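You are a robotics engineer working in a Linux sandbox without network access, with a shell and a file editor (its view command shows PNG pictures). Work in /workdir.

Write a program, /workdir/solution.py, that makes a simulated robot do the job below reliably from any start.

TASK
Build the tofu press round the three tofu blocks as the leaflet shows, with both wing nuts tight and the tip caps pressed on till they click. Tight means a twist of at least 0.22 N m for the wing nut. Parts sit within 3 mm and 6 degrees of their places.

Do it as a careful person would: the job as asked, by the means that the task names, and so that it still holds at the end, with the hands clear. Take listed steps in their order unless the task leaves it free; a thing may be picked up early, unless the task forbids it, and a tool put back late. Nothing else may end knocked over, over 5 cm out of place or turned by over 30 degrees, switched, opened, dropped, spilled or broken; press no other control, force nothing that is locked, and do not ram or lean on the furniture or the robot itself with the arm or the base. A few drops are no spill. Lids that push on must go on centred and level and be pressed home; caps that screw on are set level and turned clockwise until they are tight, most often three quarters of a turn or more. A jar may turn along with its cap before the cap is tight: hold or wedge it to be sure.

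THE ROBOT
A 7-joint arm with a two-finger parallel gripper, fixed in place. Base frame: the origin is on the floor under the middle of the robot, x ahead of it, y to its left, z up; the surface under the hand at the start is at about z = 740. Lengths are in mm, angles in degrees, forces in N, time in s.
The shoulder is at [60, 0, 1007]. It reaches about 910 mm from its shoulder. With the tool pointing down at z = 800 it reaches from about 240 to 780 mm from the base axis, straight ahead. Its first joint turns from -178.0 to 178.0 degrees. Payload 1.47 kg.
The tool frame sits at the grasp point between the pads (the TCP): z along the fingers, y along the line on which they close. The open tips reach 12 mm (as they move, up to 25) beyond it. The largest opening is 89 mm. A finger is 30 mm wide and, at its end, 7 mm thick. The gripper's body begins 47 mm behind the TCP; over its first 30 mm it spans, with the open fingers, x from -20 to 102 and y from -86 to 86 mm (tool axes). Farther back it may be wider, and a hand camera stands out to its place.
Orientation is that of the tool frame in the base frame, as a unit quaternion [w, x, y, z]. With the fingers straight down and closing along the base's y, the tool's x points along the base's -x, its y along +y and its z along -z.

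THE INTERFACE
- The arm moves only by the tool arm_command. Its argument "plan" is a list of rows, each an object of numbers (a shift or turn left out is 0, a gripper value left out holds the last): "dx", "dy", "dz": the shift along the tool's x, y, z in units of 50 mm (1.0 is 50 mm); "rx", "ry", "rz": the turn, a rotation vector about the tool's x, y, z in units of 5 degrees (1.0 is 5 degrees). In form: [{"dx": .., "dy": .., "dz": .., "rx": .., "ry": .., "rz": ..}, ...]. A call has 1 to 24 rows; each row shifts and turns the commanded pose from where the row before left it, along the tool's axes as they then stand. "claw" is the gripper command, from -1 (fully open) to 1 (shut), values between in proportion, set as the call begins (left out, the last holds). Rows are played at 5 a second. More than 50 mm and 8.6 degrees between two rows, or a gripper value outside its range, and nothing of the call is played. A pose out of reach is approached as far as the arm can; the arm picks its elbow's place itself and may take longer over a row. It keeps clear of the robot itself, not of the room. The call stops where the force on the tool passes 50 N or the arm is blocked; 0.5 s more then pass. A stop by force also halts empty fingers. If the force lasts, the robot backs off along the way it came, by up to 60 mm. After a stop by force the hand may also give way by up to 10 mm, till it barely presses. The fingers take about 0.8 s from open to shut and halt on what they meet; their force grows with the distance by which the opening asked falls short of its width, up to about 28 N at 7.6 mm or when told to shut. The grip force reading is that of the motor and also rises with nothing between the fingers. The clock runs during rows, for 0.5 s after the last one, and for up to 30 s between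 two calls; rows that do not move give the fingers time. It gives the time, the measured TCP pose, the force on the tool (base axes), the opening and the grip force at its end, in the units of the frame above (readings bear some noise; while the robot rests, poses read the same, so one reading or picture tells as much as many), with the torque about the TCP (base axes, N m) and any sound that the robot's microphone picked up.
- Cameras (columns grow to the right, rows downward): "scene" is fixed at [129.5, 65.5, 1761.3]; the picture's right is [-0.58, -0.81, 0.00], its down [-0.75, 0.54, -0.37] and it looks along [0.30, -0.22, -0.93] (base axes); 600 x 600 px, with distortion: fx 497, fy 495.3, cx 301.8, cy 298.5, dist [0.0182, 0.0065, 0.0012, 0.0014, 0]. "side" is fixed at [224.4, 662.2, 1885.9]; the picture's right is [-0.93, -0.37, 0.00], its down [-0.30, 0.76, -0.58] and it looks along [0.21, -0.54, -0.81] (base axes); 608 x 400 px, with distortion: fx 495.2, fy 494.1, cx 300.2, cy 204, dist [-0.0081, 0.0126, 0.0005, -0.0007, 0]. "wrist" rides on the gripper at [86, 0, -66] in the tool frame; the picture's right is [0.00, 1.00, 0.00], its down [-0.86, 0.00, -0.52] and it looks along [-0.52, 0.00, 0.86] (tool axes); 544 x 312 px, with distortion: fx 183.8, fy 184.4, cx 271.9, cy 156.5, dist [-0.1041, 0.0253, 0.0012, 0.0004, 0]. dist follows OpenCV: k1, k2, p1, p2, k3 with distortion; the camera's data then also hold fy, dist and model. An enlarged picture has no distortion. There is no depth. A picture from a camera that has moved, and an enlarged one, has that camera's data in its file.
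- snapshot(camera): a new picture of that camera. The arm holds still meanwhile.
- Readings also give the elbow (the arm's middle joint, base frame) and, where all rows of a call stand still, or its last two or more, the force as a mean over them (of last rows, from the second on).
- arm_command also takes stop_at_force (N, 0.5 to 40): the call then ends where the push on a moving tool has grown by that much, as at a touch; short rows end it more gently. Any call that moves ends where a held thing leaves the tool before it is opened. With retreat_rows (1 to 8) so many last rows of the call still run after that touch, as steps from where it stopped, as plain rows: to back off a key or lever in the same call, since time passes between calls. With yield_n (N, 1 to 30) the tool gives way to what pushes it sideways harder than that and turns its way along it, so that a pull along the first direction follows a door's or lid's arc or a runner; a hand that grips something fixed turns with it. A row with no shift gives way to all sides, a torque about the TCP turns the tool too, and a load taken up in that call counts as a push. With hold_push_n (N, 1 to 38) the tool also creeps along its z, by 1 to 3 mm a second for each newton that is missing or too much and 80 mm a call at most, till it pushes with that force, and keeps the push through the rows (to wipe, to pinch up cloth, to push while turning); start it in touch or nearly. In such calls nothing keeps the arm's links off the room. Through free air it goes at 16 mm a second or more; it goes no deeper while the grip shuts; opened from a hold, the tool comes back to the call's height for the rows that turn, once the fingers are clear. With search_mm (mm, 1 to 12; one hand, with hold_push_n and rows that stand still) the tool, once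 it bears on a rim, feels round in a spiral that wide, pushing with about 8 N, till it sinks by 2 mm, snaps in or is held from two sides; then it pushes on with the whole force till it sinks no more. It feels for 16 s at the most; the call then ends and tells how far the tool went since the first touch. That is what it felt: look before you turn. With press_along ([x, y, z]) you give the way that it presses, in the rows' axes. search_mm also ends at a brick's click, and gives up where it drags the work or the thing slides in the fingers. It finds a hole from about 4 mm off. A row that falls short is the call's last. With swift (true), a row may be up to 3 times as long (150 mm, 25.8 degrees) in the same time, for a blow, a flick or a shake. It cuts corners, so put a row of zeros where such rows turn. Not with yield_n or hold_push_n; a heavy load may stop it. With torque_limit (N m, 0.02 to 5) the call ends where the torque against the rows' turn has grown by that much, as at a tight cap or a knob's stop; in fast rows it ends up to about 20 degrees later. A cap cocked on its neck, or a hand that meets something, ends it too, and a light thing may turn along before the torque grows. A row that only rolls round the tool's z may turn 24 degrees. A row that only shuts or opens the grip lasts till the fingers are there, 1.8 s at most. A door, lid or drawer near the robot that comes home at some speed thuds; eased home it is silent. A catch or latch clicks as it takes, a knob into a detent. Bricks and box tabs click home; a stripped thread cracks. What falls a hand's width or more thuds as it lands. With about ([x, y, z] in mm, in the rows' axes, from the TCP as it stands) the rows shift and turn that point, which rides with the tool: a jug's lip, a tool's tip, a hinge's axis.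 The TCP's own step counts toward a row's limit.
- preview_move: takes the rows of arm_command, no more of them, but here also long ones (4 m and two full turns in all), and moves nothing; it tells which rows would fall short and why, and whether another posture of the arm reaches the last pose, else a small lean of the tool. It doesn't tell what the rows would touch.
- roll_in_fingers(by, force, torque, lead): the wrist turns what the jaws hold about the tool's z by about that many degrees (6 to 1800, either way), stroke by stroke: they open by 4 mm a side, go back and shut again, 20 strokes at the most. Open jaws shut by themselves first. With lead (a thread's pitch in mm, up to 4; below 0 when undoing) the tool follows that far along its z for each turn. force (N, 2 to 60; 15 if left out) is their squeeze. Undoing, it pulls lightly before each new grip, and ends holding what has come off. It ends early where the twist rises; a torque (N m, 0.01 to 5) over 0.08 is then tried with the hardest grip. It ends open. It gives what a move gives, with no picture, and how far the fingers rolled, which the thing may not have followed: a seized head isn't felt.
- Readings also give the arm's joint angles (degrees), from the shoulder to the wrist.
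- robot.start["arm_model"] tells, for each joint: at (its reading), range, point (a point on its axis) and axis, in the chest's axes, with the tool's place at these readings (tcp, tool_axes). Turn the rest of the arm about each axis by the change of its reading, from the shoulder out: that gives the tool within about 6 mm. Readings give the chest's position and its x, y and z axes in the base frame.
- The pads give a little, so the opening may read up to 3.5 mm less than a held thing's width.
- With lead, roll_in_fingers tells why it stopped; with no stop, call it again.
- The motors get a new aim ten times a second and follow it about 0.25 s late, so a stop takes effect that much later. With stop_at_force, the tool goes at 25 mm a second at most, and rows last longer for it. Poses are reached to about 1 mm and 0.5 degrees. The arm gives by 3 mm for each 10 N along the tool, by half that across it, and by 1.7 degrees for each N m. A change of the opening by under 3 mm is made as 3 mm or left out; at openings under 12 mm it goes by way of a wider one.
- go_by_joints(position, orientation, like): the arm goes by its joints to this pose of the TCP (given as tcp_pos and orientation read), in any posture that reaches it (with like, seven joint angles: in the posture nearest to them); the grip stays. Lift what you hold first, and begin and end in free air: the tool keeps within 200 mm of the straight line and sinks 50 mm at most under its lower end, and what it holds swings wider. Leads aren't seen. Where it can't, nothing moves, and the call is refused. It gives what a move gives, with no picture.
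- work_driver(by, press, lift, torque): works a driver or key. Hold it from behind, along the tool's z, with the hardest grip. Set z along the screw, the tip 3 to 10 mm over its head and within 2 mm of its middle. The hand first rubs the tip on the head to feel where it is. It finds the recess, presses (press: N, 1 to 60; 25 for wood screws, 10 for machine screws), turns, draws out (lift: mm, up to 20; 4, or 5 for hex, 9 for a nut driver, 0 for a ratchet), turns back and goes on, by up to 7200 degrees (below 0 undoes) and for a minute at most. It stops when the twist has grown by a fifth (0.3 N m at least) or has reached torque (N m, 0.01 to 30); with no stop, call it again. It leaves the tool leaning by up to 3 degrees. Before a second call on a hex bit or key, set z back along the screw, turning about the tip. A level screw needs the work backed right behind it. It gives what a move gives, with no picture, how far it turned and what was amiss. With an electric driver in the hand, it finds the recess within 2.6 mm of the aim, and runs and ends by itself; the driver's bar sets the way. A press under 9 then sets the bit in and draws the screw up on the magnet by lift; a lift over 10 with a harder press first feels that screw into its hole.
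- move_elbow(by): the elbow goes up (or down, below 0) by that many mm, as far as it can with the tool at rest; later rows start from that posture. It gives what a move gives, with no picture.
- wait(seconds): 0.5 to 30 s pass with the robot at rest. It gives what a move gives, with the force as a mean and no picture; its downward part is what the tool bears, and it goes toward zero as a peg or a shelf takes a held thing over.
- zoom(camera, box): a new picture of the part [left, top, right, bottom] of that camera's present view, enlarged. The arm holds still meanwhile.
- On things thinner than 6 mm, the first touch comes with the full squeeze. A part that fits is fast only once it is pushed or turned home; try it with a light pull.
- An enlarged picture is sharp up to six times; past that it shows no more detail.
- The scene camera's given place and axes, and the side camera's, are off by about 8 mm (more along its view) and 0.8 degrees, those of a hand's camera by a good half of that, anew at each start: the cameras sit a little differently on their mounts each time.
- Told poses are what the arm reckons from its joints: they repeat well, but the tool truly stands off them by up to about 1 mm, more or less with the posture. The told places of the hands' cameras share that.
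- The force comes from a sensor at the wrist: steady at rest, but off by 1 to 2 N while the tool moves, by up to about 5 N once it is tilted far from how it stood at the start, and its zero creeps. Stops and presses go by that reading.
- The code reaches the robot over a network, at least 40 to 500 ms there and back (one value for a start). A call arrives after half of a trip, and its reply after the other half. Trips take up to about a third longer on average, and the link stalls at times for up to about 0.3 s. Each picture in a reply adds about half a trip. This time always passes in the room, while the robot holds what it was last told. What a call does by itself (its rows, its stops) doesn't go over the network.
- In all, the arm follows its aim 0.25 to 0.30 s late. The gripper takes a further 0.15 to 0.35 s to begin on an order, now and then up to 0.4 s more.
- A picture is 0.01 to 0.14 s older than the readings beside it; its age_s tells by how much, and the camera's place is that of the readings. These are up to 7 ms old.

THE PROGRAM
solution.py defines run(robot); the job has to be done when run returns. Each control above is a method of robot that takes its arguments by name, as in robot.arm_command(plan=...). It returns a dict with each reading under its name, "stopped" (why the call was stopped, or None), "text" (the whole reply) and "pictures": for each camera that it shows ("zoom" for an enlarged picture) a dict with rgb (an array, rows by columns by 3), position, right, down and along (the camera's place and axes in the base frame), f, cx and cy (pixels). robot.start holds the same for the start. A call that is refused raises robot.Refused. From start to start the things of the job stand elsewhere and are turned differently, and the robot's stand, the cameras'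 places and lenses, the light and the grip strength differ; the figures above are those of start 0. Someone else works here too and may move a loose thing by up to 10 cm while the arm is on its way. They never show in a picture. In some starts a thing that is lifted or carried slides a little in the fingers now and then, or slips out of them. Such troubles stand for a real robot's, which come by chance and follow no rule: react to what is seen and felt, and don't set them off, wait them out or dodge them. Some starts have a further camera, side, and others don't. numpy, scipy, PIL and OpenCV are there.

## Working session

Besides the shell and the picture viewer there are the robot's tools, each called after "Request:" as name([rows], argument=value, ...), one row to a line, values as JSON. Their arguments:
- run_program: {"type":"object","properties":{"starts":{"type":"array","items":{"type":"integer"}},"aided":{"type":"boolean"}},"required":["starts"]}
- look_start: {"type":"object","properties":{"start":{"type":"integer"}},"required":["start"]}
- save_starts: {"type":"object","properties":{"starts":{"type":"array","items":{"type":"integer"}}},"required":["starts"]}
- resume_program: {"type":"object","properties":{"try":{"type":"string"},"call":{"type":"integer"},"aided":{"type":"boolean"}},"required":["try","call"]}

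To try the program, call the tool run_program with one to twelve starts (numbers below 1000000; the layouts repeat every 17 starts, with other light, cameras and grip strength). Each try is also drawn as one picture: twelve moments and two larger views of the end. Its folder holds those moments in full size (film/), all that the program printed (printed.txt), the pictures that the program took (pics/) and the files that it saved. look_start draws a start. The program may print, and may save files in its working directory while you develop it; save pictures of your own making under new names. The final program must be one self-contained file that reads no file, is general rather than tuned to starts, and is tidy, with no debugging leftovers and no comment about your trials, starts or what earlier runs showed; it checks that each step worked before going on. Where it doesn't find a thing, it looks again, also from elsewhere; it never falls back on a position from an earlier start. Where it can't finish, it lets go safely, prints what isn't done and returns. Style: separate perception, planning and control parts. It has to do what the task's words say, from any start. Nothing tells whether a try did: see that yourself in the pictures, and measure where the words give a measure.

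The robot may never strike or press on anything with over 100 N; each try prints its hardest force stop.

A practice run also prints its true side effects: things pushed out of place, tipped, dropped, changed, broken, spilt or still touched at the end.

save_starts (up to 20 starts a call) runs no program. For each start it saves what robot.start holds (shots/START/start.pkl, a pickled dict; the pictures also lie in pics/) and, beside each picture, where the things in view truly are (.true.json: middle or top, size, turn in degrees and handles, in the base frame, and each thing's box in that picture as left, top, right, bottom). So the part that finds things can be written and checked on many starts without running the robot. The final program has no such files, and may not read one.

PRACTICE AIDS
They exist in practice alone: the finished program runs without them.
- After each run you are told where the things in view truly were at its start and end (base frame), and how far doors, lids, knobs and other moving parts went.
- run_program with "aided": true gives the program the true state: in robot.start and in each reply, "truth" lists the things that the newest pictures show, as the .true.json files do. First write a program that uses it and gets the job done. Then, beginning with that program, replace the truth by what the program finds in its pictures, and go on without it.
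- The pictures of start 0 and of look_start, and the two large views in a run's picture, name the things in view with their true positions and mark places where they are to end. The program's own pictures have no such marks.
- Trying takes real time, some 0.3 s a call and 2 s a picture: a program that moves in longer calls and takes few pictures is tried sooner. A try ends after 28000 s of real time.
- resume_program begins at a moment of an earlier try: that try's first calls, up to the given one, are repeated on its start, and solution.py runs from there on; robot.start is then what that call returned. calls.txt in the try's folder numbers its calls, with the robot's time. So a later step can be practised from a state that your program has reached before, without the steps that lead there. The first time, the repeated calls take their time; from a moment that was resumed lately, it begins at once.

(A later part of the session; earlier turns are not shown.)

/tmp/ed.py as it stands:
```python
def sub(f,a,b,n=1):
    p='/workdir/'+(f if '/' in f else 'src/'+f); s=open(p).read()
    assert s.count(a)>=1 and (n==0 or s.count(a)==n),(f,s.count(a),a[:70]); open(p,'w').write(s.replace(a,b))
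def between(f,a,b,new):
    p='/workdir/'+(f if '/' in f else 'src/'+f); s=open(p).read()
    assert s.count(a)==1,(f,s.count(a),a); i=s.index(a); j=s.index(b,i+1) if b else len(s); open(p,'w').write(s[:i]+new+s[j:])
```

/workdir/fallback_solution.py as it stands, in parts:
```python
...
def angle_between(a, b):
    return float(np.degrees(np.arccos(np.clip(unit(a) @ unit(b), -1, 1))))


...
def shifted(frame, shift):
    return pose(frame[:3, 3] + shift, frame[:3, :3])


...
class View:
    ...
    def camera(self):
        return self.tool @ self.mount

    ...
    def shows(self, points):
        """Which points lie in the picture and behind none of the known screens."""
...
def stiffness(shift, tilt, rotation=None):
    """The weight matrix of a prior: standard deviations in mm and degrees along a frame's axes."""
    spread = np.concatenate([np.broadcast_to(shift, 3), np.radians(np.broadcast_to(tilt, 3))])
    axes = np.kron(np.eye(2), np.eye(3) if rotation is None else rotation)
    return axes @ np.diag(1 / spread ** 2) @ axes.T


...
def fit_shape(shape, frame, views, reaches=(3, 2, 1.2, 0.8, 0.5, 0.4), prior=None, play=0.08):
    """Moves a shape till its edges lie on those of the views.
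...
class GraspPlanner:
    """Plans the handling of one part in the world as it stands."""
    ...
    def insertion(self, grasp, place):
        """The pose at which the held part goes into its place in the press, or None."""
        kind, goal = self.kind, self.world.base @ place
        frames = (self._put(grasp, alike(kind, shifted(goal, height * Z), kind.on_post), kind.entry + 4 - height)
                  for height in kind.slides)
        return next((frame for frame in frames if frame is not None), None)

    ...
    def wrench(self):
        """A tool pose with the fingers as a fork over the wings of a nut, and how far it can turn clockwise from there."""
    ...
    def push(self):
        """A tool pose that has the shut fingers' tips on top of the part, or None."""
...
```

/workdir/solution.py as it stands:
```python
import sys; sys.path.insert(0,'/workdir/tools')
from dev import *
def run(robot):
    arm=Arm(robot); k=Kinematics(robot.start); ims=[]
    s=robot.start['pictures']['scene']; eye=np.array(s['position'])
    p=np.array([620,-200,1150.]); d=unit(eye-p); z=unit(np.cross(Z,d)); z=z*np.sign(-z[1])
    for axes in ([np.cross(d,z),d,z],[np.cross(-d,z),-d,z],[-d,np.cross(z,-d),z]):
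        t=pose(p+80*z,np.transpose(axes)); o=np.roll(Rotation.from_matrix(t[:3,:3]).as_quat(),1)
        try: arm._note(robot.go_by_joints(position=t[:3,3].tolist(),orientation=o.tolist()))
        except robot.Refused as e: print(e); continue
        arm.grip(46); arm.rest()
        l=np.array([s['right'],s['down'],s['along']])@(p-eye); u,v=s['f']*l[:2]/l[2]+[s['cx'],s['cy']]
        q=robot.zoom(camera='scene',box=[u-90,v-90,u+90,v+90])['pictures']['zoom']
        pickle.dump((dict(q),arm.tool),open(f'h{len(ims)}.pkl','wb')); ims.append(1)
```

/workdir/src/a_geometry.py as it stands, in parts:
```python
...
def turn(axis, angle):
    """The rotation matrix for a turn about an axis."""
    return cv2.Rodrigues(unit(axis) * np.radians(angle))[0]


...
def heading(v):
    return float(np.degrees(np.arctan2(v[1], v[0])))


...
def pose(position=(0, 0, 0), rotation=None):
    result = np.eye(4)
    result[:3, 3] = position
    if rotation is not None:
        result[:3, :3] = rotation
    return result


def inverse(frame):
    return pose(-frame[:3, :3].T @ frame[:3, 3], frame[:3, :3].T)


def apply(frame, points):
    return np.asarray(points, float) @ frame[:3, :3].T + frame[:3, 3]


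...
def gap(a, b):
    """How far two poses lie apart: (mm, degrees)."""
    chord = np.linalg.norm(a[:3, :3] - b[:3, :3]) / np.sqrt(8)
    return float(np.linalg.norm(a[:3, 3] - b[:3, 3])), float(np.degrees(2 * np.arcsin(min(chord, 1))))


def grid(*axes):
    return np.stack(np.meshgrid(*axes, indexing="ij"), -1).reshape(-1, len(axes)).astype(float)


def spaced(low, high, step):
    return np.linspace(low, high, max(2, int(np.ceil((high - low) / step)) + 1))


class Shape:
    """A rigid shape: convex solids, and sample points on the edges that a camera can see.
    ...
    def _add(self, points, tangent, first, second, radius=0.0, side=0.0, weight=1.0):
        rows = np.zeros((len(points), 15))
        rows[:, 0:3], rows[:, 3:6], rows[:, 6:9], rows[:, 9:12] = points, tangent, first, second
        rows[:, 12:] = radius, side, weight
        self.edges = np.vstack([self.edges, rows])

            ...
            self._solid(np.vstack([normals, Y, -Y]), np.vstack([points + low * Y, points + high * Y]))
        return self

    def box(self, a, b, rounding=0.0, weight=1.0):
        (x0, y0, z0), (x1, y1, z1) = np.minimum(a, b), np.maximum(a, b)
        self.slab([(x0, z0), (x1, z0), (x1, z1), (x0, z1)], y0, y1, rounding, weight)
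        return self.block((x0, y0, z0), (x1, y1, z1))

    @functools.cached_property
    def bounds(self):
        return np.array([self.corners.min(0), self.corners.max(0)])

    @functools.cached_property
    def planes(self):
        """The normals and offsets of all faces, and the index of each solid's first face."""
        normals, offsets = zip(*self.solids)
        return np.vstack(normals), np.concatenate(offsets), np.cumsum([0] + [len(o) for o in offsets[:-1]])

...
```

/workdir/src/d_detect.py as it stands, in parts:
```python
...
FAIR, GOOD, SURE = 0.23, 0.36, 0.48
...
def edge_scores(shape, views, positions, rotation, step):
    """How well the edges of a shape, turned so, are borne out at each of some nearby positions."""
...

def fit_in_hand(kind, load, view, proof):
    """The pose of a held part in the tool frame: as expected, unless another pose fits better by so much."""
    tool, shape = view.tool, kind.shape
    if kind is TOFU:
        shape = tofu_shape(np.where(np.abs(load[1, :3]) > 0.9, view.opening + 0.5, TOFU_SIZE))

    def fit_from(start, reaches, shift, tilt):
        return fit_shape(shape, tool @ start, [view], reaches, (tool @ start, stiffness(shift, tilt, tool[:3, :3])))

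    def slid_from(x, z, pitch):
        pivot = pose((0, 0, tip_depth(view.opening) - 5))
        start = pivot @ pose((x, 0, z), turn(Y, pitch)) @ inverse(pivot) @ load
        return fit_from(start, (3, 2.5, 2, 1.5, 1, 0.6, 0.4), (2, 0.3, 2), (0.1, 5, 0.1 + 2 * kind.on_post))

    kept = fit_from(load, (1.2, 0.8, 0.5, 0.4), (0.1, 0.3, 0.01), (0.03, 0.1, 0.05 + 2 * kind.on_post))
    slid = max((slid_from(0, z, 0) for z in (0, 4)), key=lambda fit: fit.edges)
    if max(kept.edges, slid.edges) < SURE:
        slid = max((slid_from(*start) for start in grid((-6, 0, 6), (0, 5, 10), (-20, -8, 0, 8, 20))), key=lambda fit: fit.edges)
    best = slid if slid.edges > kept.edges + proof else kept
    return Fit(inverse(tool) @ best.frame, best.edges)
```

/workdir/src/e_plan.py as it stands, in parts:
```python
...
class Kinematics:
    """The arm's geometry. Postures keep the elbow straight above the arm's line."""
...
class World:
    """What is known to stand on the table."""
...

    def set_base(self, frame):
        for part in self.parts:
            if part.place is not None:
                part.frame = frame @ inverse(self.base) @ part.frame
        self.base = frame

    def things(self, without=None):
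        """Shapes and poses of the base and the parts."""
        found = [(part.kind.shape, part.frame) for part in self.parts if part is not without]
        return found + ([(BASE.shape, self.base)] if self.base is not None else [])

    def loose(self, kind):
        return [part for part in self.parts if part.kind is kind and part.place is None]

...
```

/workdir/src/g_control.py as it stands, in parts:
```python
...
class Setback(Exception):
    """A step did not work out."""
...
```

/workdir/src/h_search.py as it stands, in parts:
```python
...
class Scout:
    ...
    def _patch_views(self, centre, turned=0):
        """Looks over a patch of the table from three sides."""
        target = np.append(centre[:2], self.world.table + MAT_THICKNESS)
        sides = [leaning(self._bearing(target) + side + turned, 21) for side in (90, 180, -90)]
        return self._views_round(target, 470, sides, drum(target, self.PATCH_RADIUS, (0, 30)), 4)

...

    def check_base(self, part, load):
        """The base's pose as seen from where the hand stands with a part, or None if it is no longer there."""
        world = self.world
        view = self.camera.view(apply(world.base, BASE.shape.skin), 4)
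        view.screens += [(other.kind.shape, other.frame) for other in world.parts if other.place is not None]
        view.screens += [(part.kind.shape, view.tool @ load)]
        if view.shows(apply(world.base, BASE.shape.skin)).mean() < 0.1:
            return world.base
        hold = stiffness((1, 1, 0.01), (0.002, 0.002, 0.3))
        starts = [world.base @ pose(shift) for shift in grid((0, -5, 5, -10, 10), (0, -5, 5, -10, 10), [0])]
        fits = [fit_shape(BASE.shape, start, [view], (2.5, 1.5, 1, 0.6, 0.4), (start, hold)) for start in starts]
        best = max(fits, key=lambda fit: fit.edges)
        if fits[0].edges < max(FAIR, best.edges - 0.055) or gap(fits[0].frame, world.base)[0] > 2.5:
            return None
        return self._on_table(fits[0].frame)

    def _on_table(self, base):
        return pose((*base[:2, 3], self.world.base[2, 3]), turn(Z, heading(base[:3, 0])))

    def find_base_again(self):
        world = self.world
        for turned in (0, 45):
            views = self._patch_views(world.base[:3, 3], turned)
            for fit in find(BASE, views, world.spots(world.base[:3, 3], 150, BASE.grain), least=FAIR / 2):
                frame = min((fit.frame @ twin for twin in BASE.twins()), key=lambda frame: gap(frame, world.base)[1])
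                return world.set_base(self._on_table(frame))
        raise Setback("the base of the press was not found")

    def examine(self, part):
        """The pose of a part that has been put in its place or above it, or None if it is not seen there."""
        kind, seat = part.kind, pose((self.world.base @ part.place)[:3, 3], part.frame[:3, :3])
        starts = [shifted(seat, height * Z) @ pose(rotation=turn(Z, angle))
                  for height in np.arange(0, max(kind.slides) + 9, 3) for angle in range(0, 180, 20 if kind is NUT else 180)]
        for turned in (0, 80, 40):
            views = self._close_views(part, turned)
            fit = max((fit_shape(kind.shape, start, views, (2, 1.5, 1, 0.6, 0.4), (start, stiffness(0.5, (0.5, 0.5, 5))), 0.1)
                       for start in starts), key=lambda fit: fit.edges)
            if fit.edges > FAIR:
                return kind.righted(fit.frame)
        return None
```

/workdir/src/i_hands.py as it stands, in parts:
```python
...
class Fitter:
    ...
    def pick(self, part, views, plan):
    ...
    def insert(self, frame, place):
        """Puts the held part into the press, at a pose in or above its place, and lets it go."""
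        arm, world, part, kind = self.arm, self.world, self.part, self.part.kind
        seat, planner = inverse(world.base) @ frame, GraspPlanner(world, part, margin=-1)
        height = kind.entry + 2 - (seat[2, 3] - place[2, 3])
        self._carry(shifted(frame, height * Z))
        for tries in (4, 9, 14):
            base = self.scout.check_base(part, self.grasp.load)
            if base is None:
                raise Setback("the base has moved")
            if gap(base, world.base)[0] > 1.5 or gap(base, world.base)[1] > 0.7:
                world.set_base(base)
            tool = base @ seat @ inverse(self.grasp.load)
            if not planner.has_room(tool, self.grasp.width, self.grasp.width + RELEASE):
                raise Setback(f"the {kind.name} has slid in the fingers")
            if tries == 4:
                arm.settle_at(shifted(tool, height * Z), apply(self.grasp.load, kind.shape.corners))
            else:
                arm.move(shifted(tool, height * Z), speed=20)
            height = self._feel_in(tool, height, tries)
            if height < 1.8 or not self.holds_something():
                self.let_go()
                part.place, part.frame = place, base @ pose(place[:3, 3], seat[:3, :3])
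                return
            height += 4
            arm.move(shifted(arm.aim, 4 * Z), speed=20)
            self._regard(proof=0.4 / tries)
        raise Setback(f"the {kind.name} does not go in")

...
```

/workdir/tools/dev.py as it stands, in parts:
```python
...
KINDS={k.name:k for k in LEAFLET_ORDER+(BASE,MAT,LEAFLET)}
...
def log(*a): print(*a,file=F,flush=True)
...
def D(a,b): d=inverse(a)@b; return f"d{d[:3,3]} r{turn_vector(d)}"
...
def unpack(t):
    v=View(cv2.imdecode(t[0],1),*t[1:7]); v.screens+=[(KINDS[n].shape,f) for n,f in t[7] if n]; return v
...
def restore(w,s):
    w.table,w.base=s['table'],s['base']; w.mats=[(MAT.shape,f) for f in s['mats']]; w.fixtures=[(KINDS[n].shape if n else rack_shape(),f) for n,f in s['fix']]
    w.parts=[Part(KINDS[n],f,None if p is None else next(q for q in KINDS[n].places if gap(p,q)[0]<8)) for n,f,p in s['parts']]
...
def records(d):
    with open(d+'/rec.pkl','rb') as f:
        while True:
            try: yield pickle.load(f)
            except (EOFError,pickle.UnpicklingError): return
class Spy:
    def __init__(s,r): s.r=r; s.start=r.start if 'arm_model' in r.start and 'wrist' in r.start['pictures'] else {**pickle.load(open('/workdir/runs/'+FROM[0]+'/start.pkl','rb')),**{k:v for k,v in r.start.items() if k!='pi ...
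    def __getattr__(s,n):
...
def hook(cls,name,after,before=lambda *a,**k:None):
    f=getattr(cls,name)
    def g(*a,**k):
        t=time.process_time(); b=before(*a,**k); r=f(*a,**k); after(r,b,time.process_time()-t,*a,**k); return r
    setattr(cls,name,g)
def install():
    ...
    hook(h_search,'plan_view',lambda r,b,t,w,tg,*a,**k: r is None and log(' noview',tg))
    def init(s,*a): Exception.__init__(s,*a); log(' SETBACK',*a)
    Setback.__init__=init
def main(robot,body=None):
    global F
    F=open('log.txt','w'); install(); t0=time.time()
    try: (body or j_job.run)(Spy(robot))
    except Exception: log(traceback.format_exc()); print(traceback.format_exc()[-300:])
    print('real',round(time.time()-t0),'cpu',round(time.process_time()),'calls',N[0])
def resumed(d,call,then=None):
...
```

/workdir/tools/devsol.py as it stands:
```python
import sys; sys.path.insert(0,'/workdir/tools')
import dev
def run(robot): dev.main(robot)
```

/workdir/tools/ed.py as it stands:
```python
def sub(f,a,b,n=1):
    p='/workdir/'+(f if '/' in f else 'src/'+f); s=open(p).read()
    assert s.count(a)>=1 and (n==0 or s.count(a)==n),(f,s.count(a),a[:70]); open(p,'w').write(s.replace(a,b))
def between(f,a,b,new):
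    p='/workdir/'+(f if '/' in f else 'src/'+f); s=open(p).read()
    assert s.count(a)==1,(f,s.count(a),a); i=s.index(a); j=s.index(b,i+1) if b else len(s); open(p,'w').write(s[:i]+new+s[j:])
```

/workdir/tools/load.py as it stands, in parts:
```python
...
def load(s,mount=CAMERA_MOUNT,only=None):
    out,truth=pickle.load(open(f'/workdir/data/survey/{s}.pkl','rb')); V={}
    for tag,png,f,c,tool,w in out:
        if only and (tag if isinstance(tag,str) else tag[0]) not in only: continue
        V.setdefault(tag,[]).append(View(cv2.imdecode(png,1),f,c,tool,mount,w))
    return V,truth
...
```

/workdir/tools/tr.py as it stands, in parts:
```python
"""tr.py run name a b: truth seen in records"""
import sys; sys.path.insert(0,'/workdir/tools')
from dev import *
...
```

```bash
cd /workdir && sed -n '/^class Shape/,$p' src/a_geometry.py
```

```text
class Shape:
    """A rigid shape: convex solids, and sample points on the edges that a camera can see.

    An edge sample is a row: point, tangent, the normals of its two faces, the radius by which the
    edge is rounded, its side (+1 or -1 on the outline of a cylinder, else 0) and its weight.
    """

    def __init__(self, spacing):
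        self.spacing = spacing
        self.edges = np.zeros((0, 15))
        self.solids = []
        self.corners, self.cores = np.zeros((2, 0, 3))

    def _add(self, points, tangent, first, second, radius=0.0, side=0.0, weight=1.0):
        rows = np.zeros((len(points), 15))
        rows[:, 0:3], rows[:, 3:6], rows[:, 6:9], rows[:, 9:12] = points, tangent, first, second
        rows[:, 12:] = radius, side, weight
        self.edges = np.vstack([self.edges, rows])

    def _along(self, a, b):
        count = max(1, int(round(np.linalg.norm(b - a) / self.spacing)))
        return a + np.outer((np.arange(count) + 0.5) / count, b - a)

    def _solid(self, normals, corners):
        normals = np.asarray(normals, float)
        self.solids.append((normals, (corners @ normals.T).max(0)))
        self.corners, self.cores = np.vstack([self.corners, corners]), np.vstack([self.cores, corners.mean(0)])

    def line(self, a, b, first, second, radius=0.0, weight=1.0):
        a, b = np.asarray(a, float), np.asarray(b, float)
        inset = radius * (first + second) / (1 + first @ second)
        self._add(self._along(a, b) - inset, unit(b - a), first, second, radius, 0, weight)
        return self

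    def ring(self, centre, radius, first, second, rounding=0.0, weight=1.0):
        """A circular edge about z between two faces, given by their slopes (90 looks up, 0 outward)."""
        count = max(8, 2 * int(np.pi * radius / min(self.spacing, 2.0)))
        angles = 2 * np.pi * (np.arange(count) + 0.5) / count
        out = np.stack([np.cos(angles), np.sin(angles), 0 * angles], 1)
        a, b = (np.cos(slope) * out + np.sin(slope) * Z for slope in np.radians([first, second]))
        self._add(centre + radius * out - rounding * (a + b), np.cross(Z, out), a, b, rounding, 0, weight)
        return self

    def flank(self, x, y, radius, low, high, weight=1.0):
        """The outline of an upright round side."""
        for side in (-1, 1):
            self._add(self._along(np.array([x, y, low]), np.array([x, y, high])), Z, X, X, radius, side, weight)
        return self

    def rod(self, x, y, radius, low, high, weight=1.0):
        """An upright cylinder, without the rings at its ends."""
        self.flank(x, y, radius, low + 0.5, high - 0.5, weight)
        out = np.array([turn(Z, a)[:, 0] for a in range(0, 360, 30)])
        corners = np.vstack([radius * out @ turn(Z, 15) + [x, y, z] for z in (low, high)])
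        self._solid(np.vstack([out, Z, -Z]), corners)
        return self

    def block(self, low, high):
        """A box that is solid but shows no edges of its own."""
        self._solid(np.vstack([np.eye(3), -np.eye(3)]), grid(*zip(low, high)))
        return self

    def slab(self, outline, low, high, rounding=0.0, weight=1.0, solid=False, skip=()):
        """An outline in x and z (anticlockwise), drawn out along y from low to high."""
        points = np.array([[x, 0, z] for x, z in outline], float)
        sides = unit(np.roll(points, -1, 0) - points)
        normals = np.cross(Y, sides)
        for i, (a, b) in enumerate(zip(points, np.roll(points, -1, 0))):
            if i in skip:
                continue
            self.line(a + low * Y, b + low * Y, normals[i], -Y, rounding, weight)
            self.line(a + high * Y, b + high * Y, normals[i], Y, rounding, weight)
            if sides[i] @ normals[i - 1] < -0.9:
                self.line(a + low * Y, a + high * Y, normals[i - 1], normals[i], rounding, weight)
        if solid:
            self._solid(np.vstack([normals, Y, -Y]), np.vstack([points + low * Y, points + high * Y]))
        return self

    def box(self, a, b, rounding=0.0, weight=1.0):
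        (x0, y0, z0), (x1, y1, z1) = np.minimum(a, b), np.maximum(a, b)
        self.slab([(x0, z0), (x1, z0), (x1, z1), (x0, z1)], y0, y1, rounding, weight)
        return self.block((x0, y0, z0), (x1, y1, z1))

    def bounds(self):
        return np.array([self.corners.min(0), self.corners.max(0)])

    def planes(self):
        """The normals and offsets of all faces, and the index of each solid's first face."""
        normals, offsets = zip(*self.solids)
        return np.vstack(normals), np.concatenate(offsets), np.cumsum([0] + [len(o) for o in offsets[:-1]])

    def skin(self):
        """Points spread over the shape's edges and round sides."""
        limb = self.edges[self.edges[:, 13] > 0]
        sides = [limb[:, :3] + limb[:, 12:13] * turn(Z, a)[:, 0] for a in range(0, 360, 60)]
        return np.vstack([self.corners, self.edges[self.edges[:, 13] == 0, :3]] + sides)

    def hull(self):
        """The skin, and points spread over the faces as well."""
        points, inside = [self.skin], grid(*[spaced(low, high, 6) for low, high in self.bounds.T])
        for normals, offsets in self.solids:
            beyond = inside @ normals.T - offsets
            near = np.abs(beyond.max(1) + 3) <= 3.01
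            points.append((inside - normals[beyond.argmax(1)] * beyond.max(1, keepdims=True))[near])
        return np.vstack(points)

    def distance(self, points):
        """About how far points (in the shape's frame) lie outside it; below 0 inside."""
        normals, offsets, firsts = self.planes
        return np.maximum.reduceat(normals @ points.T - offsets[:, None], firsts).min(0)

    def touches(self, points, margin):
        """Whether any of the points (in the shape's frame) comes nearer than a margin."""
        near = points[((points > self.bounds[0] - margin) & (points < self.bounds[1] + margin)).all(1)]
        return len(near) > 0 and self.distance(near).min() < margin

    def hides(self, eye, points, grow=-0.35):
        """Which points the shape hides from the eye (all in the shape's frame)."""
        normals, offsets, firsts = self.planes
        rate = normals @ (eye - points).T + 1e-9
        meet = ((offsets + grow)[:, None] - normals @ points.T) / rate
        enter = np.maximum.reduceat(np.where(rate < 0, meet, 0), firsts)
        leave = np.minimum.reduceat(np.where(rate > 0, meet, 1), firsts)
        return (enter < leave).any(0)

    def seen_from(self, eye):
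        """The visible edge samples: points, tangents, outward directions, weights, and which are outline."""
        e = self.edges
        point, tangent, first, second, side = e[:, 0:3], e[:, 3:6], e[:, 6:9], e[:, 9:12], e[:, 13]
        sight = unit(eye - point)
        a, b = (first * sight).sum(1), (second * sight).sum(1)
        across = unit(np.cross(tangent, sight))
        middle = unit(first + second)
        across *= np.where(side != 0, side, np.where((across * middle).sum(1) < 0, -1, 1))[:, None]
        outline = (side != 0) | (np.minimum(a, b) < 0.0)
        point = point + e[:, 12:13] * np.where(outline[:, None], across, middle)
        seen = ((side != 0) | (np.maximum(a, b) > 0.06)) & (np.abs((tangent * sight).sum(1)) < 0.96)
        sharp = np.where(side[:, None] != 0, point, e[:, 0:3] + 1.4 * e[:, 12:13] * middle)
        seen[seen] = ~self.hides(eye, sharp[seen])
        weight = e[:, 14] * np.linalg.norm(np.cross(tangent, sight), axis=1)
        weight *= np.where(outline | ((first * second).sum(1) > 0.99), 1.0, 0.35)
        return point[seen], tangent[seen], across[seen], weight[seen], outline[seen]
```

```bash
cd /workdir && python - <<'EOF'
import sys; sys.path.insert(0,'tools')
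from ed import *
sub('a_geometry.py','''    @functools.cached_property
    def bounds(self):''','''    def join(self, other, frame):
        """Adds another shape at a pose."""
        rotation, edges = frame[:3, :3].T, other.edges
        self._add(apply(frame, edges[:, :3]), *(edges[:, i:i + 3] @ rotation for i in (3, 6, 9)), *edges[:, 12:].T)
        self.solids += [(normals @ rotation, offsets + normals @ rotation @ frame[:3, 3]) for normals, offsets in other.solids]
        return self

    @functools.cached_property
    def bounds(self):''')
sub('a_geometry.py','rows[:, 12:] = radius, side, weight','rows[:, 12], rows[:, 13], rows[:, 14] = radius, side, weight')
sub('e_plan.py','''    def loose(self, kind):''','''    def press(self):
        """The shape of the base with all that has been built in."""
        shape = Shape(0).join(BASE.shape, np.eye(4))
        for part in self.parts:
            if part.place is not None:
                shape.join(part.kind.shape, inverse(self.base) @ part.frame)
        return shape

    def loose(self, kind):''')
sub('d_detect.py','''def fit_in_hand(''','''def fit_on_table(shape, start, views):
    return fit_shape(shape, start, views, (2.5, 1.5, 1, 0.6, 0.4), (start, stiffness((1, 1, 0.01), (0.002, 0.002, 0.3))))


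def follow(shape, frame, views, reach, angles):
    """The best fit of a shape that may have been shifted on the table by up to a reach, and turned by one of some angles."""
    positions, starts = frame[:3, 3] + grid(spaced(-reach, reach, 2.5), spaced(-reach, reach, 2.5), [0]), []
    for rotation in (turn(Z, angle) @ frame[:3, :3] for angle in angles):
        scores = edge_scores(shape, views, positions, rotation, 2.5)
        starts += [(scores[i], pose(positions[i], rotation)) for i in np.argsort(-scores)[:8]]
    starts.sort(key=lambda start: -start[0])
    return max((fit_on_table(shape, start, views) for _, start in starts[:12]), key=lambda fit: fit.edges)


def fit_in_hand(''')
between('h_search.py','''    def check_base(''','''    def examine(''','''    def check_base(self, part, load):
        """The base's pose as seen from where the hand stands with a part, or None if it is no longer there."""
        world, press = self.world, self.world.press()
        view = self.camera.view(apply(world.base, BASE.shape.skin), 4)
        view.screens += [(part.kind.shape, view.tool @ load)]
        kept, *others = [fit_on_table(press, world.base @ pose(shift), [view]).edges for shift in grid((0, -5, 5), (0, -5, 5), [0])]
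        view.screens += [(other.kind.shape, other.frame) for other in world.parts if other.place is not None]
        if view.shows(apply(world.base, BASE.shape.skin)).mean() < 0.1:
            return world.base
        fit = fit_on_table(BASE.shape, world.base, [view])
        if fit.edges < FAIR or kept < max(others) - 0.055 or gap(fit.frame, world.base)[0] > 2.5:
            return None
        return self._on_table(fit.frame)

    def _on_table(self, base):
        return pose((*base[:2, 3], self.world.base[2, 3]), turn(Z, heading(base[:3, 0])))

    def find_base_again(self):
        """Looks whether the press still stands where it stood, and follows it if not."""
        world = self.world
        for turned in (0, 45):
            views = self._patch_views(world.base[:3, 3], turned)
            fit = views and follow(world.press(), world.base, views, 120, range(-30, 31, 2))
            if fit and fit.edges > FAIR:
                return world.set_base(self._on_table(fit.frame))
        raise Setback("the base of the press was not found")

''')
between('e_plan.py','''    def set_base(''','''    def things(''','''    def set_base(self, frame):
        """Takes a new pose of the base, with all that is built in, if it differs by more than a look can err."""
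        distance, angle = gap(frame, self.base)
        if distance > 1.5 or angle > 0.7:
            for part in self.parts:
                if part.place is not None:
                    part.frame = frame @ inverse(self.base) @ part.frame
            self.base = frame

''')
sub('i_hands.py','''            if gap(base, world.base)[0] > 1.5 or gap(base, world.base)[1] > 0.7:
                world.set_base(base)
''','''            world.set_base(base)
''')
EOF
cat > /tmp/v.py <<'EOF'
import sys,glob; sys.path.insert(0,'/workdir/tools')
from dev import *
rng=np.random.default_rng(0)
for d in sorted(glob.glob('/workdir/runs/02[135]*'))[int(sys.argv[1])::2]:
  out=[]; o2=[]; T=0
  w=World(Kinematics(pickle.load(open(d+'/start.pkl','rb'))),740)
  for r in records(d):
    if 'state' in r and r['state']['base'] is not None: restore(w,r['state'])
    if r['tag']=='patch' and np.linalg.norm(r['centre'][:2]-r['state']['base'][:2,3])<70 and len(r['views'])>=2:
        vs=[unpack(v) for v in r['views'][-3:]]; t=time.process_time()
        f=follow(w.press(),w.base@pose((*rng.uniform(-70,70,2),0),turn(Z,rng.uniform(-20,20))),vs,120,range(-30,31,2)); T=max(T,time.process_time()-t)
        n=sum(p.place is not None for p in w.parts)
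        out.append(f"n{n}:{f.edges:.2f}{(inverse(w.base)@f.frame)[:2,3].round(1)}a{gap(f.frame,w.base)[1]:.1f}".replace(' ',','))
    if r['tag']=='base':
        v=unpack(r['views'][-1]); b=r['before']; v.screens=[v.screens[0],v.screens[-1]]; P=w.press()
        fits=[fit_on_table(P,b@pose(s),[v]) for s in grid((0,-5,5),(0,-5,5),[0])]
        best = max((f for f in fits if gap(f.frame,fits[0].frame)[0]>2), key=lambda fit: fit.edges)
        if best.edges>fits[0].edges-0.03: o2.append(f"{r['call']}:{fits[0].edges:.2f}/{best.edges:.2f}")
  print(d[-3:],f'{T:.0f}s',*out[-5:],'|',*o2[:6],flush=True)
EOF
python /tmp/v.py 0 > /tmp/o0 & python /tmp/v.py 1 > /tmp/o1; wait; sort /tmp/o0 /tmp/o1
```

```text
108 0s |
109 0s | 110:0.50/0.53
110 0s |
111 0s | 410:0.15/0.20
112 0s |
113 0s |
114 3s n0:0.69[-0.,,0.]a0.0 n0:0.67[,0.1,-0.1]a0.0 n6:0.63[,0.2,-0.2]a0.0 n6:0.63[,0.3,-0.,]a0.0 | 180:0.54/0.51
115 3s n0:0.65[,0.2,-0.3]a0.0 n0:0.64[-0.,,-0.3]a0.1 n6:0.72[,0.1,-0.3]a0.0 |
116 3s n6:0.63[,0.,,-0.2]a0.0 n6:0.60[-0.,-0.]a0.0 n7:0.56[,0.8,-2.6]a1.2 n7:0.51[-0.9,-0.2]a0.0 n7:0.52[-0.5,,0.1]a0.0 | 157:0.52/0.55 1301:0.13/0.47 1328:0.28/0.39 1497:0.53/0.51 1541:0.47/0.45 1838:0.25/0.25
117 2s n0:0.54[-1.4,-0.2]a0.1 n0:0.52[-1.1,,0.1]a0.1 | 183:0.35/0.36 201:0.36/0.35 227:0.32/0.34
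118 5s n9:0.62[-0.1,,0.2]a0.1 n11:0.64[-0.2,,0.1]a0.0 n11:0.67[-0.3,,0.,]a0.0 n11:0.64[-0.2,,0.1]a0.0 n11:0.66[-0.2,,0.,]a0.0 | 179:0.48/0.52
120 0s |
121 0s | 914:0.51/0.67 939:0.52/0.67 1004:0.50/0.66 1019:0.50/0.65 1044:0.50/0.66 1109:0.50/0.66
122 0s | 110:0.48/0.46
123 0s |
```

```bash
cd /workdir && python - <<'EOF'
import sys; sys.path.insert(0,'tools')
from ed import *
between('h_search.py','''        kept, *others = [''','''    def _on_table(''','''        kept, *others = [fit_on_table(press, world.base @ pose(shift), [view]) for shift in grid((0, -5, 5), (0, -5, 5), [0])]
        whole = max([kept] + others, key=lambda fit: fit.edges + 0.06 * (fit is kept))
        view.screens += [(other.kind.shape, other.frame) for other in world.parts if other.place is not None]
        if view.shows(apply(world.base, BASE.shape.skin)).mean() < 0.1:
            return world.base
        fit = fit_on_table(BASE.shape, whole.frame, [view])
        return self._on_table(fit.frame) if fit.edges > FAIR and gap(fit.frame, world.base)[0] < 2.5 else None

''')
EOF
cat > tools/plans.py <<'EOF'
"""plans.py 0|1 : for the first inspect of every place in recorded runs, is there a direct grasp?"""
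import sys,glob; sys.path.insert(0,'/workdir/tools')
from dev import *
for d in sorted(glob.glob('/workdir/runs/018*')+glob.glob('/workdir/runs/02[135]*'))[int(sys.argv[1])::2]:
  out=[]; seen=set(); w=World(Kinematics(pickle.load(open(d+'/start.pkl','rb'))),740)
  for r in records(d):
    if r['tag']=='inspect':
        restore(w,r['state']); k=KINDS[r['kind']]
        part=next((p for p in w.loose(k) if gap(p.frame,r['frame'])[0]<1),None)
        place=next((p for p in k.places if not any(q.place is p for q in w.parts)),None)
        if part is None or id(place) in seen: continue
        seen.add(id(place)); g=GraspPlanner(w,part); p=g.pick(place); n=k.name.replace(' ','')[:5]
        if p is None: out.append(n+':NONE'); continue
        f=g.insertion(p[1],place)
        if f is None: out.append(n+':stage')
        else:
            t=angle_between((f@inverse(p[1].load))[:3,2],-Z)
            if t>21: out.append(f'{n}:t{t:.0f}')
        if k in (NUT,CAP):
            part.frame=shifted(w.base@place,7*Z*(k is NUT)); g=GraspPlanner(w,part)
            if (g.wrench() if k is NUT else g.push()) is None: out.append(n+':NOTOOL')
  print(d[-3:],len(seen),*out,flush=True)
EOF
python tools/plans.py 0 > /tmp/o0 & python tools/plans.py 1 > /tmp/o1; wait; sort /tmp/o0 /tmp/o1
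```

```text
102 16
103 3
104 12 nylon:t45
105 16 tofub:stage tipca:t90
106 13 tofub:stage
107 1
108 16 tofub:stage
109 13 tofub:stage tofub:stage
110 16 tofub:stage
111 16 tofub:stage tofub:stage tipca:t90 tipca:t90
112 13
113 13
114 15 tofub:stage wingn:t85 tipca:t90
115 16 tofub:stage tofub:stage wingn:t90
116 13 tofub:stage tofub:stage tofub:stage tipca:t90
117 16 tipca:stage
118 14 tofub:stage longw:stage cross:stage wingn:stage
120 15 tipca:t90
121 14 nylon:t45
122 16 tofub:stage tipca:t90
123 16 tofub:stage tipca:t90
```

```bash
cd /workdir && python - <<'EOF'
import sys; sys.path.insert(0,'tools')
from ed import *
sub('tools/dev.py',"'calls',N[0])","'calls',N[0],'MB',__import__('resource').getrusage(0).ru_maxrss//1024)")
sub('tools/dev.py','''    def init(s,*a)''','''    hook(h_search,'follow',lambda r,b,t,sh,f,*a: log(f' follow {r.edges:.2f}',D(f,r.frame)))
    def init(s,*a)''')
EOF
cp tools/devsol.py solution.py
```

```text
(no output)
```

Request:
run_program(starts=[124,125,126,127,128,129])

```text
start 124: the program ran to its end; ended at 2563 s after 1892 calls; force stops 0; side effects: none; picture: runs/028_start124/film.png
truly, at the start (base frame, mm): tofu press base middle [533.0, -25.0, 815.0], turned 127.0 degrees; drain plate middle [488.0, -255.0, 755.0], turned -90.0 degrees; tofu block middle [607.0, -230.0, 771.0], turned -179.0 degrees; tofu block middle [624.0, -318.0, 769.0], turned 129.0 degrees; tofu block middle [506.0, -372.0, 771.0], turned -43.0 degrees; long wall middle [538.0, 309.0, 780.0], turned -95.0 degrees; short wall middle [419.0, 320.0, 780.0], turned -95.0 degrees; long wall middle [598.0, 303.0, 780.0], turned -95.0 degrees; short wall middle [479.0, 314.0, 780.0], turned -95.0 degrees; press block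 middle [411.0, -412.0, 766.0], turned -56.0 degrees; cross bar middle [359.0, 326.0, 764.0], turned -95.0 degrees; nylon washer middle [368.0, -213.0, 754.0], turned 143.0 degrees; nylon washer middle [289.0, -326.0, 751.0], turned -114.0 degrees; wing nut middle [316.0, -234.0, 760.0], turned -40.0 degrees; tip cap middle [430.0, -247.0, 758.0], turned 85.0 degrees; wing nut middle [391.0, -289.0, 760.0], turned -10.0 degrees
truly, at the end (base frame, mm): tofu press base middle [532.0, -23.0, 815.0], turned 127.0 degrees; drain plate middle [532.0, -23.0, 761.0], turned -53.0 degrees; tofu block middle [553.0, -49.0, 787.0], turned -53.0 degrees; tofu block middle [512.0, 3.0, 787.0], turned -52.0 degrees; tofu block middle [532.0, -24.0, 787.0], turned -53.0 degrees; long wall middle [559.0, -3.0, 786.0], turned 127.0 degrees; short wall middle [568.0, -69.0, 786.0], turned -143.0 degrees; long wall middle [505.0, -44.0, 786.0], turned 127.0 degrees; short wall middle [497.0, 23.0, 786.0], turned -143.0 degrees; press block middle [533.0, -24.0, 824.0], turned -53.0 degrees; cross bar middle [532.0, -23.0, 846.0], turned 127.0 degrees; nylon washer middle [591.0, -102.0, 856.0], turned 173.0 degrees; nylon washer middle [474.0, 55.0, 856.0], turned -52.0 degrees; wing nut middle [592.0, -102.0, 870.0], turned 73.0 degrees; tip cap middle [592.0, -102.0, 890.0], turned 105.0 degrees; wing nut middle [473.0, 55.0, 870.0], turned 88.0 degrees
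The press is built: both wing nuts are tight and both caps have clicked on.
real 2936 cpu 168 calls 1892 MB 368

start 125: the program ran to its end; ended at 1605 s after 1027 calls; force stops 0; side effects: none; picture: runs/028_start125/film.png
truly, at the start (base frame, mm): tofu press base middle [397.0, 339.0, 815.0], turned 28.0 degrees; drain plate middle [521.0, 162.0, 755.0], turned -78.0 degrees; tofu block middle [784.0, 282.0, 761.0], turned -40.0 degrees; tofu block middle [686.0, 281.0, 767.0], turned 84.0 degrees; tofu block middle [595.0, 305.0, 771.0], turned -112.0 degrees; long wall middle [204.0, 623.0, 780.0], turned -56.0 degrees; short wall middle [105.0, 555.0, 780.0], turned -56.0 degrees; long wall middle [253.0, 657.0, 780.0], turned -56.0 degrees; short wall middle [154.0, 589.0, 780.0], turned -56.0 degrees; press block middle [648.0, 113.0, 766.0], turned 45.0 degrees; cross bar middle [55.0, 521.0, 764.0], turned -56.0 degrees; nylon washer middle [498.0, 11.0, 754.0], turned 130.0 degrees; nylon washer middle [479.0, 71.0, 754.0], turned -159.0 degrees; wing nut middle [395.0, 110.0, 760.0], turned 45.0 degrees; tip cap middle [679.0, 68.0, 758.0], turned -114.0 degrees; wing nut middle [568.0, -76.0, 750.0], turned -164.0 degrees
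truly, at the end (base frame, mm): tofu press base middle [397.0, 339.0, 815.0], turned 28.0 degrees; drain plate middle [397.0, 339.0, 761.0], turned -152.0 degrees; tofu block middle [426.0, 354.0, 787.0], turned -152.0 degrees; tofu block middle [369.0, 324.0, 787.0], turned -152.0 degrees; tofu block middle [397.0, 339.0, 787.0], turned -152.0 degrees; long wall middle [413.0, 309.0, 786.0], turned -152.0 degrees; short wall middle [345.0, 312.0, 786.0], turned -62.0 degrees; long wall middle [381.0, 369.0, 786.0], turned -152.0 degrees; short wall middle [448.0, 366.0, 786.0], turned -62.0 degrees; press block middle [398.0, 339.0, 824.0], turned 28.0 degrees; cross bar middle [397.0, 338.0, 846.0], turned -152.0 degrees; nylon washer middle [484.0, 385.0, 856.0], turned 172.0 degrees; nylon washer middle [310.0, 293.0, 856.0], turned -110.0 degrees; wing nut middle [310.0, 293.0, 870.0], turned 132.0 degrees; tip cap middle [484.0, 385.0, 890.0], turned -83.0 degrees; wing nut middle [484.0, 385.0, 870.0], turned -66.0 degrees
The press is built: both wing nuts are tight and both caps have clicked on.
real 2026 cpu 132 calls 1027 MB 472

start 126: the program ran to its end; ended at 1588 s after 1039 calls; force stops 0; side effects: none; picture: runs/028_start126/film.png
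truly, at the start (base frame, mm): tofu press base middle [384.0, 358.0, 815.0], turned 175.0 degrees; drain plate middle [596.0, 235.0, 755.0], turned -45.0 degrees; tofu block middle [692.0, 351.0, 766.0], turned -56.0 degrees; tofu block middle [617.0, 325.0, 771.0], turned -106.0 degrees; tofu block middle [781.0, 223.0, 771.0], turned 85.0 degrees; long wall middle [237.0, 661.0, 780.0], turned -54.0 degrees; short wall middle [139.0, 592.0, 780.0], turned -54.0 degrees; long wall middle [286.0, 696.0, 780.0], turned -54.0 degrees; short wall middle [188.0, 627.0, 780.0], turned -54.0 degrees; press block middle [689.0, 52.0, 763.0], turned -119.0 degrees; cross bar middle [90.0, 557.0, 764.0], turned -54.0 degrees; nylon washer middle [489.0, 180.0, 754.0], turned 78.0 degrees; nylon washer middle [537.0, 22.0, 754.0], turned 78.0 degrees; wing nut middle [534.0, 204.0, 760.0], turned -47.0 degrees; tip cap middle [570.0, -26.0, 748.0], turned 132.0 degrees; wing nut middle [591.0, 148.0, 760.0], turned 151.0 degrees
truly, at the end (base frame, mm): tofu press base middle [384.0, 359.0, 815.0], turned 175.0 degrees; drain plate middle [384.0, 358.0, 761.0], turned -6.0 degrees; tofu block middle [416.0, 356.0, 787.0], turned 175.0 degrees; tofu block middle [385.0, 359.0, 787.0], turned 174.0 degrees; tofu block middle [352.0, 362.0, 787.0], turned 175.0 degrees; long wall middle [387.0, 392.0, 786.0], turned 175.0 degrees; short wall middle [441.0, 353.0, 786.0], turned -95.0 degrees; long wall middle [381.0, 325.0, 786.0], turned 175.0 degrees; short wall middle [326.0, 364.0, 786.0], turned -95.0 degrees; press block middle [384.0, 359.0, 824.0], turned 174.0 degrees; cross bar middle [383.0, 359.0, 846.0], turned 175.0 degrees; nylon washer middle [482.0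, 350.0, 856.0], turned 98.0 degrees; nylon washer middle [287.0, 367.0, 856.0], turned 137.0 degrees; wing nut middle [482.0, 349.0, 870.0], turned -74.0 degrees; tip cap middle [287.0, 368.0, 890.0], turned 155.0 degrees; wing nut middle [287.0, 368.0, 870.0], turned 148.0 degrees
The press is built: both wing nuts are tight and both caps have clicked on.
real 1987 cpu 122 calls 1039 MB 366

start 127: the program ran to its end; ended at 5392 s after 2402 calls; force stops 0; side effects: none; picture: runs/028_start127/film.png
truly, at the start (base frame, mm): tofu press base middle [422.0, -128.0, 815.0], turned -158.0 degrees; drain plate middle [487.0, -354.0, 755.0], turned -90.0 degrees; tofu block middle [656.0, -331.0, 761.0], turned 159.0 degrees; tofu block middle [686.0, -472.0, 761.0], turned -93.0 degrees; tofu block middle [560.0, -395.0, 771.0], turned -171.0 degrees; long wall middle [546.0, 240.0, 780.0], turned -72.0 degrees; short wall middle [431.0, 204.0, 780.0], turned -72.0 degrees; long wall middle [603.0, 259.0, 780.0], turned -72.0 degrees; short wall middle [488.0, 222.0, 780.0], turned -72.0 degrees; press block middle [493.0, -566.0, 762.0], turned -117.0 degrees; cross bar middle [346.0, 195.0, 762.0], turned -57.0 degrees; nylon washer middle [421.0, -305.0, 754.0], turned 125.0 degrees; nylon washer middle [361.0, -559.0, 744.0], turned -19.0 degrees; wing nut middle [314.0, -312.0, 760.0], turned -17.0 degrees; tip cap middle [391.0, -444.0, 758.0], turned -113.0 degrees; wing nut middle [309.0, -396.0, 760.0], turned -171.0 degrees
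truly, at the end (base frame, mm): tofu press base middle [421.0, -129.0, 815.0], turned -158.0 degrees; drain plate middle [421.0, -129.0, 761.0], turned 22.0 degrees; tofu block middle [391.0, -141.0, 787.0], turned -158.0 degrees; tofu block middle [452.0, -116.0, 787.0], turned -158.0 degrees; tofu block middle [422.0, -128.0, 787.0], turned -158.0 degrees; long wall middle [433.0, -160.0, 786.0], turned -158.0 degrees; short wall middle [367.0, -150.0, 786.0], turned 112.0 degrees; long wall middle [408.0, -97.0, 786.0], turned -158.0 degrees; short wall middle [475.0, -107.0, 786.0], turned 112.0 degrees; press block middle [421.0, -129.0, 824.0], turned 22.0 degrees; cross bar middle [421.0, -129.0, 846.0], turned -158.0 degrees; nylon washer middle [330.0, -166.0, 856.0], turned 136.0 degrees; nylon washer middle [512.0, -91.0, 856.0], turned 50.0 degrees; wing nut middle [330.0, -165.0, 870.0], turned 50.0 degrees; tip cap middle [330.0, -165.0, 890.0], turned -94.0 degrees; wing nut middle [512.0, -92.0, 870.0], turned -116.0 degrees
The press is built: both wing nuts are tight and both caps have clicked on.
real 10240 cpu 227 calls 2402 MB 368

start 128: the program ran to its end; ended at 1927 s after 1259 calls; force stops 0; side effects: none; picture: runs/028_start128/film.png
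truly, at the start (base frame, mm): tofu press base middle [523.0, -190.0, 815.0], turned -90.0 degrees; drain plate middle [454.0, -391.0, 755.0], turned 50.0 degrees; tofu block middle [642.0, -351.0, 761.0], turned -41.0 degrees; tofu block middle [728.0, -482.0, 761.0], turned 41.0 degrees; tofu block middle [541.0, -623.0, 755.0], turned -99.0 degrees; long wall middle [516.0, 131.0, 780.0], turned -89.0 degrees; short wall middle [396.0, 128.0, 780.0], turned -89.0 degrees; long wall middle [576.0, 133.0, 780.0], turned -89.0 degrees; short wall middle [456.0, 130.0, 780.0], turned -89.0 degrees; press block middle [488.0, -528.0, 766.0], turned 0.0 degrees; cross bar middle [336.0, 127.0, 764.0], turned -89.0 degrees; nylon washer middle [336.0, -386.0, 754.0], turned 33.0 degrees; nylon washer middle [287.0, -366.0, 750.0], turned -42.0 degrees; wing nut middle [316.0, -458.0, 760.0], turned -5.0 degrees; tip cap middle [464.0, -598.0, 748.0], turned 2.0 degrees; wing nut middle [346.0, -560.0, 760.0], turned -17.0 degrees
truly, at the end (base frame, mm): tofu press base middle [523.0, -190.0, 815.0], turned -90.0 degrees; drain plate middle [523.0, -190.0, 761.0], turned 90.0 degrees; tofu block middle [524.0, -190.0, 787.0], turned -90.0 degrees; tofu block middle [523.0, -157.0, 787.0], turned 90.0 degrees; tofu block middle [524.0, -223.0, 787.0], turned 90.0 degrees; long wall middle [557.0, -190.0, 786.0], turned 90.0 degrees; short wall middle [523.0, -249.0, 786.0], turned -180.0 degrees; long wall middle [489.0, -191.0, 786.0], turned 90.0 degrees; short wall middle [522.0, -133.0, 786.0], turned -180.0 degrees; press block middle [523.0, -190.0, 824.0], turned -90.0 degrees; cross bar middle [523.0, -190.0, 846.0], turned 91.0 degrees; nylon washer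 middle [522.0, -93.0, 856.0], turned 76.0 degrees; nylon washer middle [523.0, -289.0, 856.0], turned -76.0 degrees; wing nut middle [523.0, -288.0, 870.0], turned 50.0 degrees; tip cap middle [523.0, -288.0, 890.0], turned 136.0 degrees; wing nut middle [522.0, -92.0, 870.0], turned 68.0 degrees
The press is built: both wing nuts are tight and both caps have clicked on.
real 2412 cpu 160 calls 1259 MB 914

start 129: the program ran to its end; ended at 1736 s after 1056 calls; force stops 0; side effects: none; picture: runs/028_start129/film.png
truly, at the start (base frame, mm): tofu press base middle [533.0, -25.0, 815.0], turned 31.0 degrees; drain plate middle [488.0, -255.0, 755.0], turned -90.0 degrees; tofu block middle [627.0, -211.0, 768.0], turned 79.0 degrees; tofu block middle [545.0, -464.0, 761.0], turned -93.0 degrees; tofu block middle [663.0, -387.0, 761.0], turned 112.0 degrees; long wall middle [537.0, 313.0, 780.0], turned -94.0 degrees; short wall middle [417.0, 320.0, 780.0], turned -94.0 degrees; long wall middle [597.0, 309.0, 780.0], turned -94.0 degrees; short wall middle [477.0, 317.0, 780.0], turned -94.0 degrees; press block middle [313.0, -453.0, 763.0], turned 151.0 degrees; cross bar middle [357.0, 324.0, 764.0], turned -94.0 degrees; nylon washer middle [316.0, -202.0, 754.0], turned -11.0 degrees; nylon washer middle [471.0, -407.0, 754.0], turned -115.0 degrees; wing nut middle [365.0, -312.0, 760.0], turned 154.0 degrees; tip cap middle [425.0, -198.0, 758.0], turned -1.0 degrees; wing nut middle [316.0, -346.0, 760.0], turned 93.0 degrees
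truly, at the end (base frame, mm): tofu press base middle [533.0, -24.0, 815.0], turned 32.0 degrees; drain plate middle [532.0, -24.0, 761.0], turned 32.0 degrees; tofu block middle [533.0, -25.0, 787.0], turned 32.0 degrees; tofu block middle [505.0, -42.0, 787.0], turned 32.0 degrees; tofu block middle [560.0, -7.0, 787.0], turned 32.0 degrees; long wall middle [550.0, -53.0, 786.0], turned -148.0 degrees; short wall middle [483.0, -55.0, 786.0], turned 122.0 degrees; long wall middle [515.0, 5.0, 786.0], turned -148.0 degrees; short wall middle [582.0, 6.0, 786.0], turned 122.0 degrees; press block middle [532.0, -24.0, 824.0], turned -149.0 degrees; cross bar middle [532.0, -25.0, 846.0], turned -148.0 degrees; nylon washer middle [450.0, -76.0, 856.0], turned 9.0 degrees; nylon washer middle [617.0, 27.0, 856.0], turned -59.0 degrees; wing nut middle [616.0, 27.0, 870.0], turned -98.0 degrees; tip cap middle [616.0, 27.0, 890.0], turned 35.0 degrees; wing nut middle [449.0, -76.0, 870.0], turned 67.0 degrees
The press is built: both wing nuts are tight and both caps have clicked on.
real 2133 cpu 119 calls 1056 MB 367
```

```bash
cd /workdir && python tools/sb.py 028
```

```text
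028_124 |P basemoved@104 stuck@240x2 moved@413 stuck@515 refused@548 slid@586 refused@622 stuck@726 slip@780 |T stage@976 |S slip@1167x2 |X slip@1405
028_125 |T stage@251
028_126 |T stage@199x2
028_127 |P moved@93x2 |T stage@291 |N nothome@947x10
028_128 |T stage@208x2 |C moved@964x2 stuck@1094
028_129 |P moved@93 |W slip@652 refused@661
```

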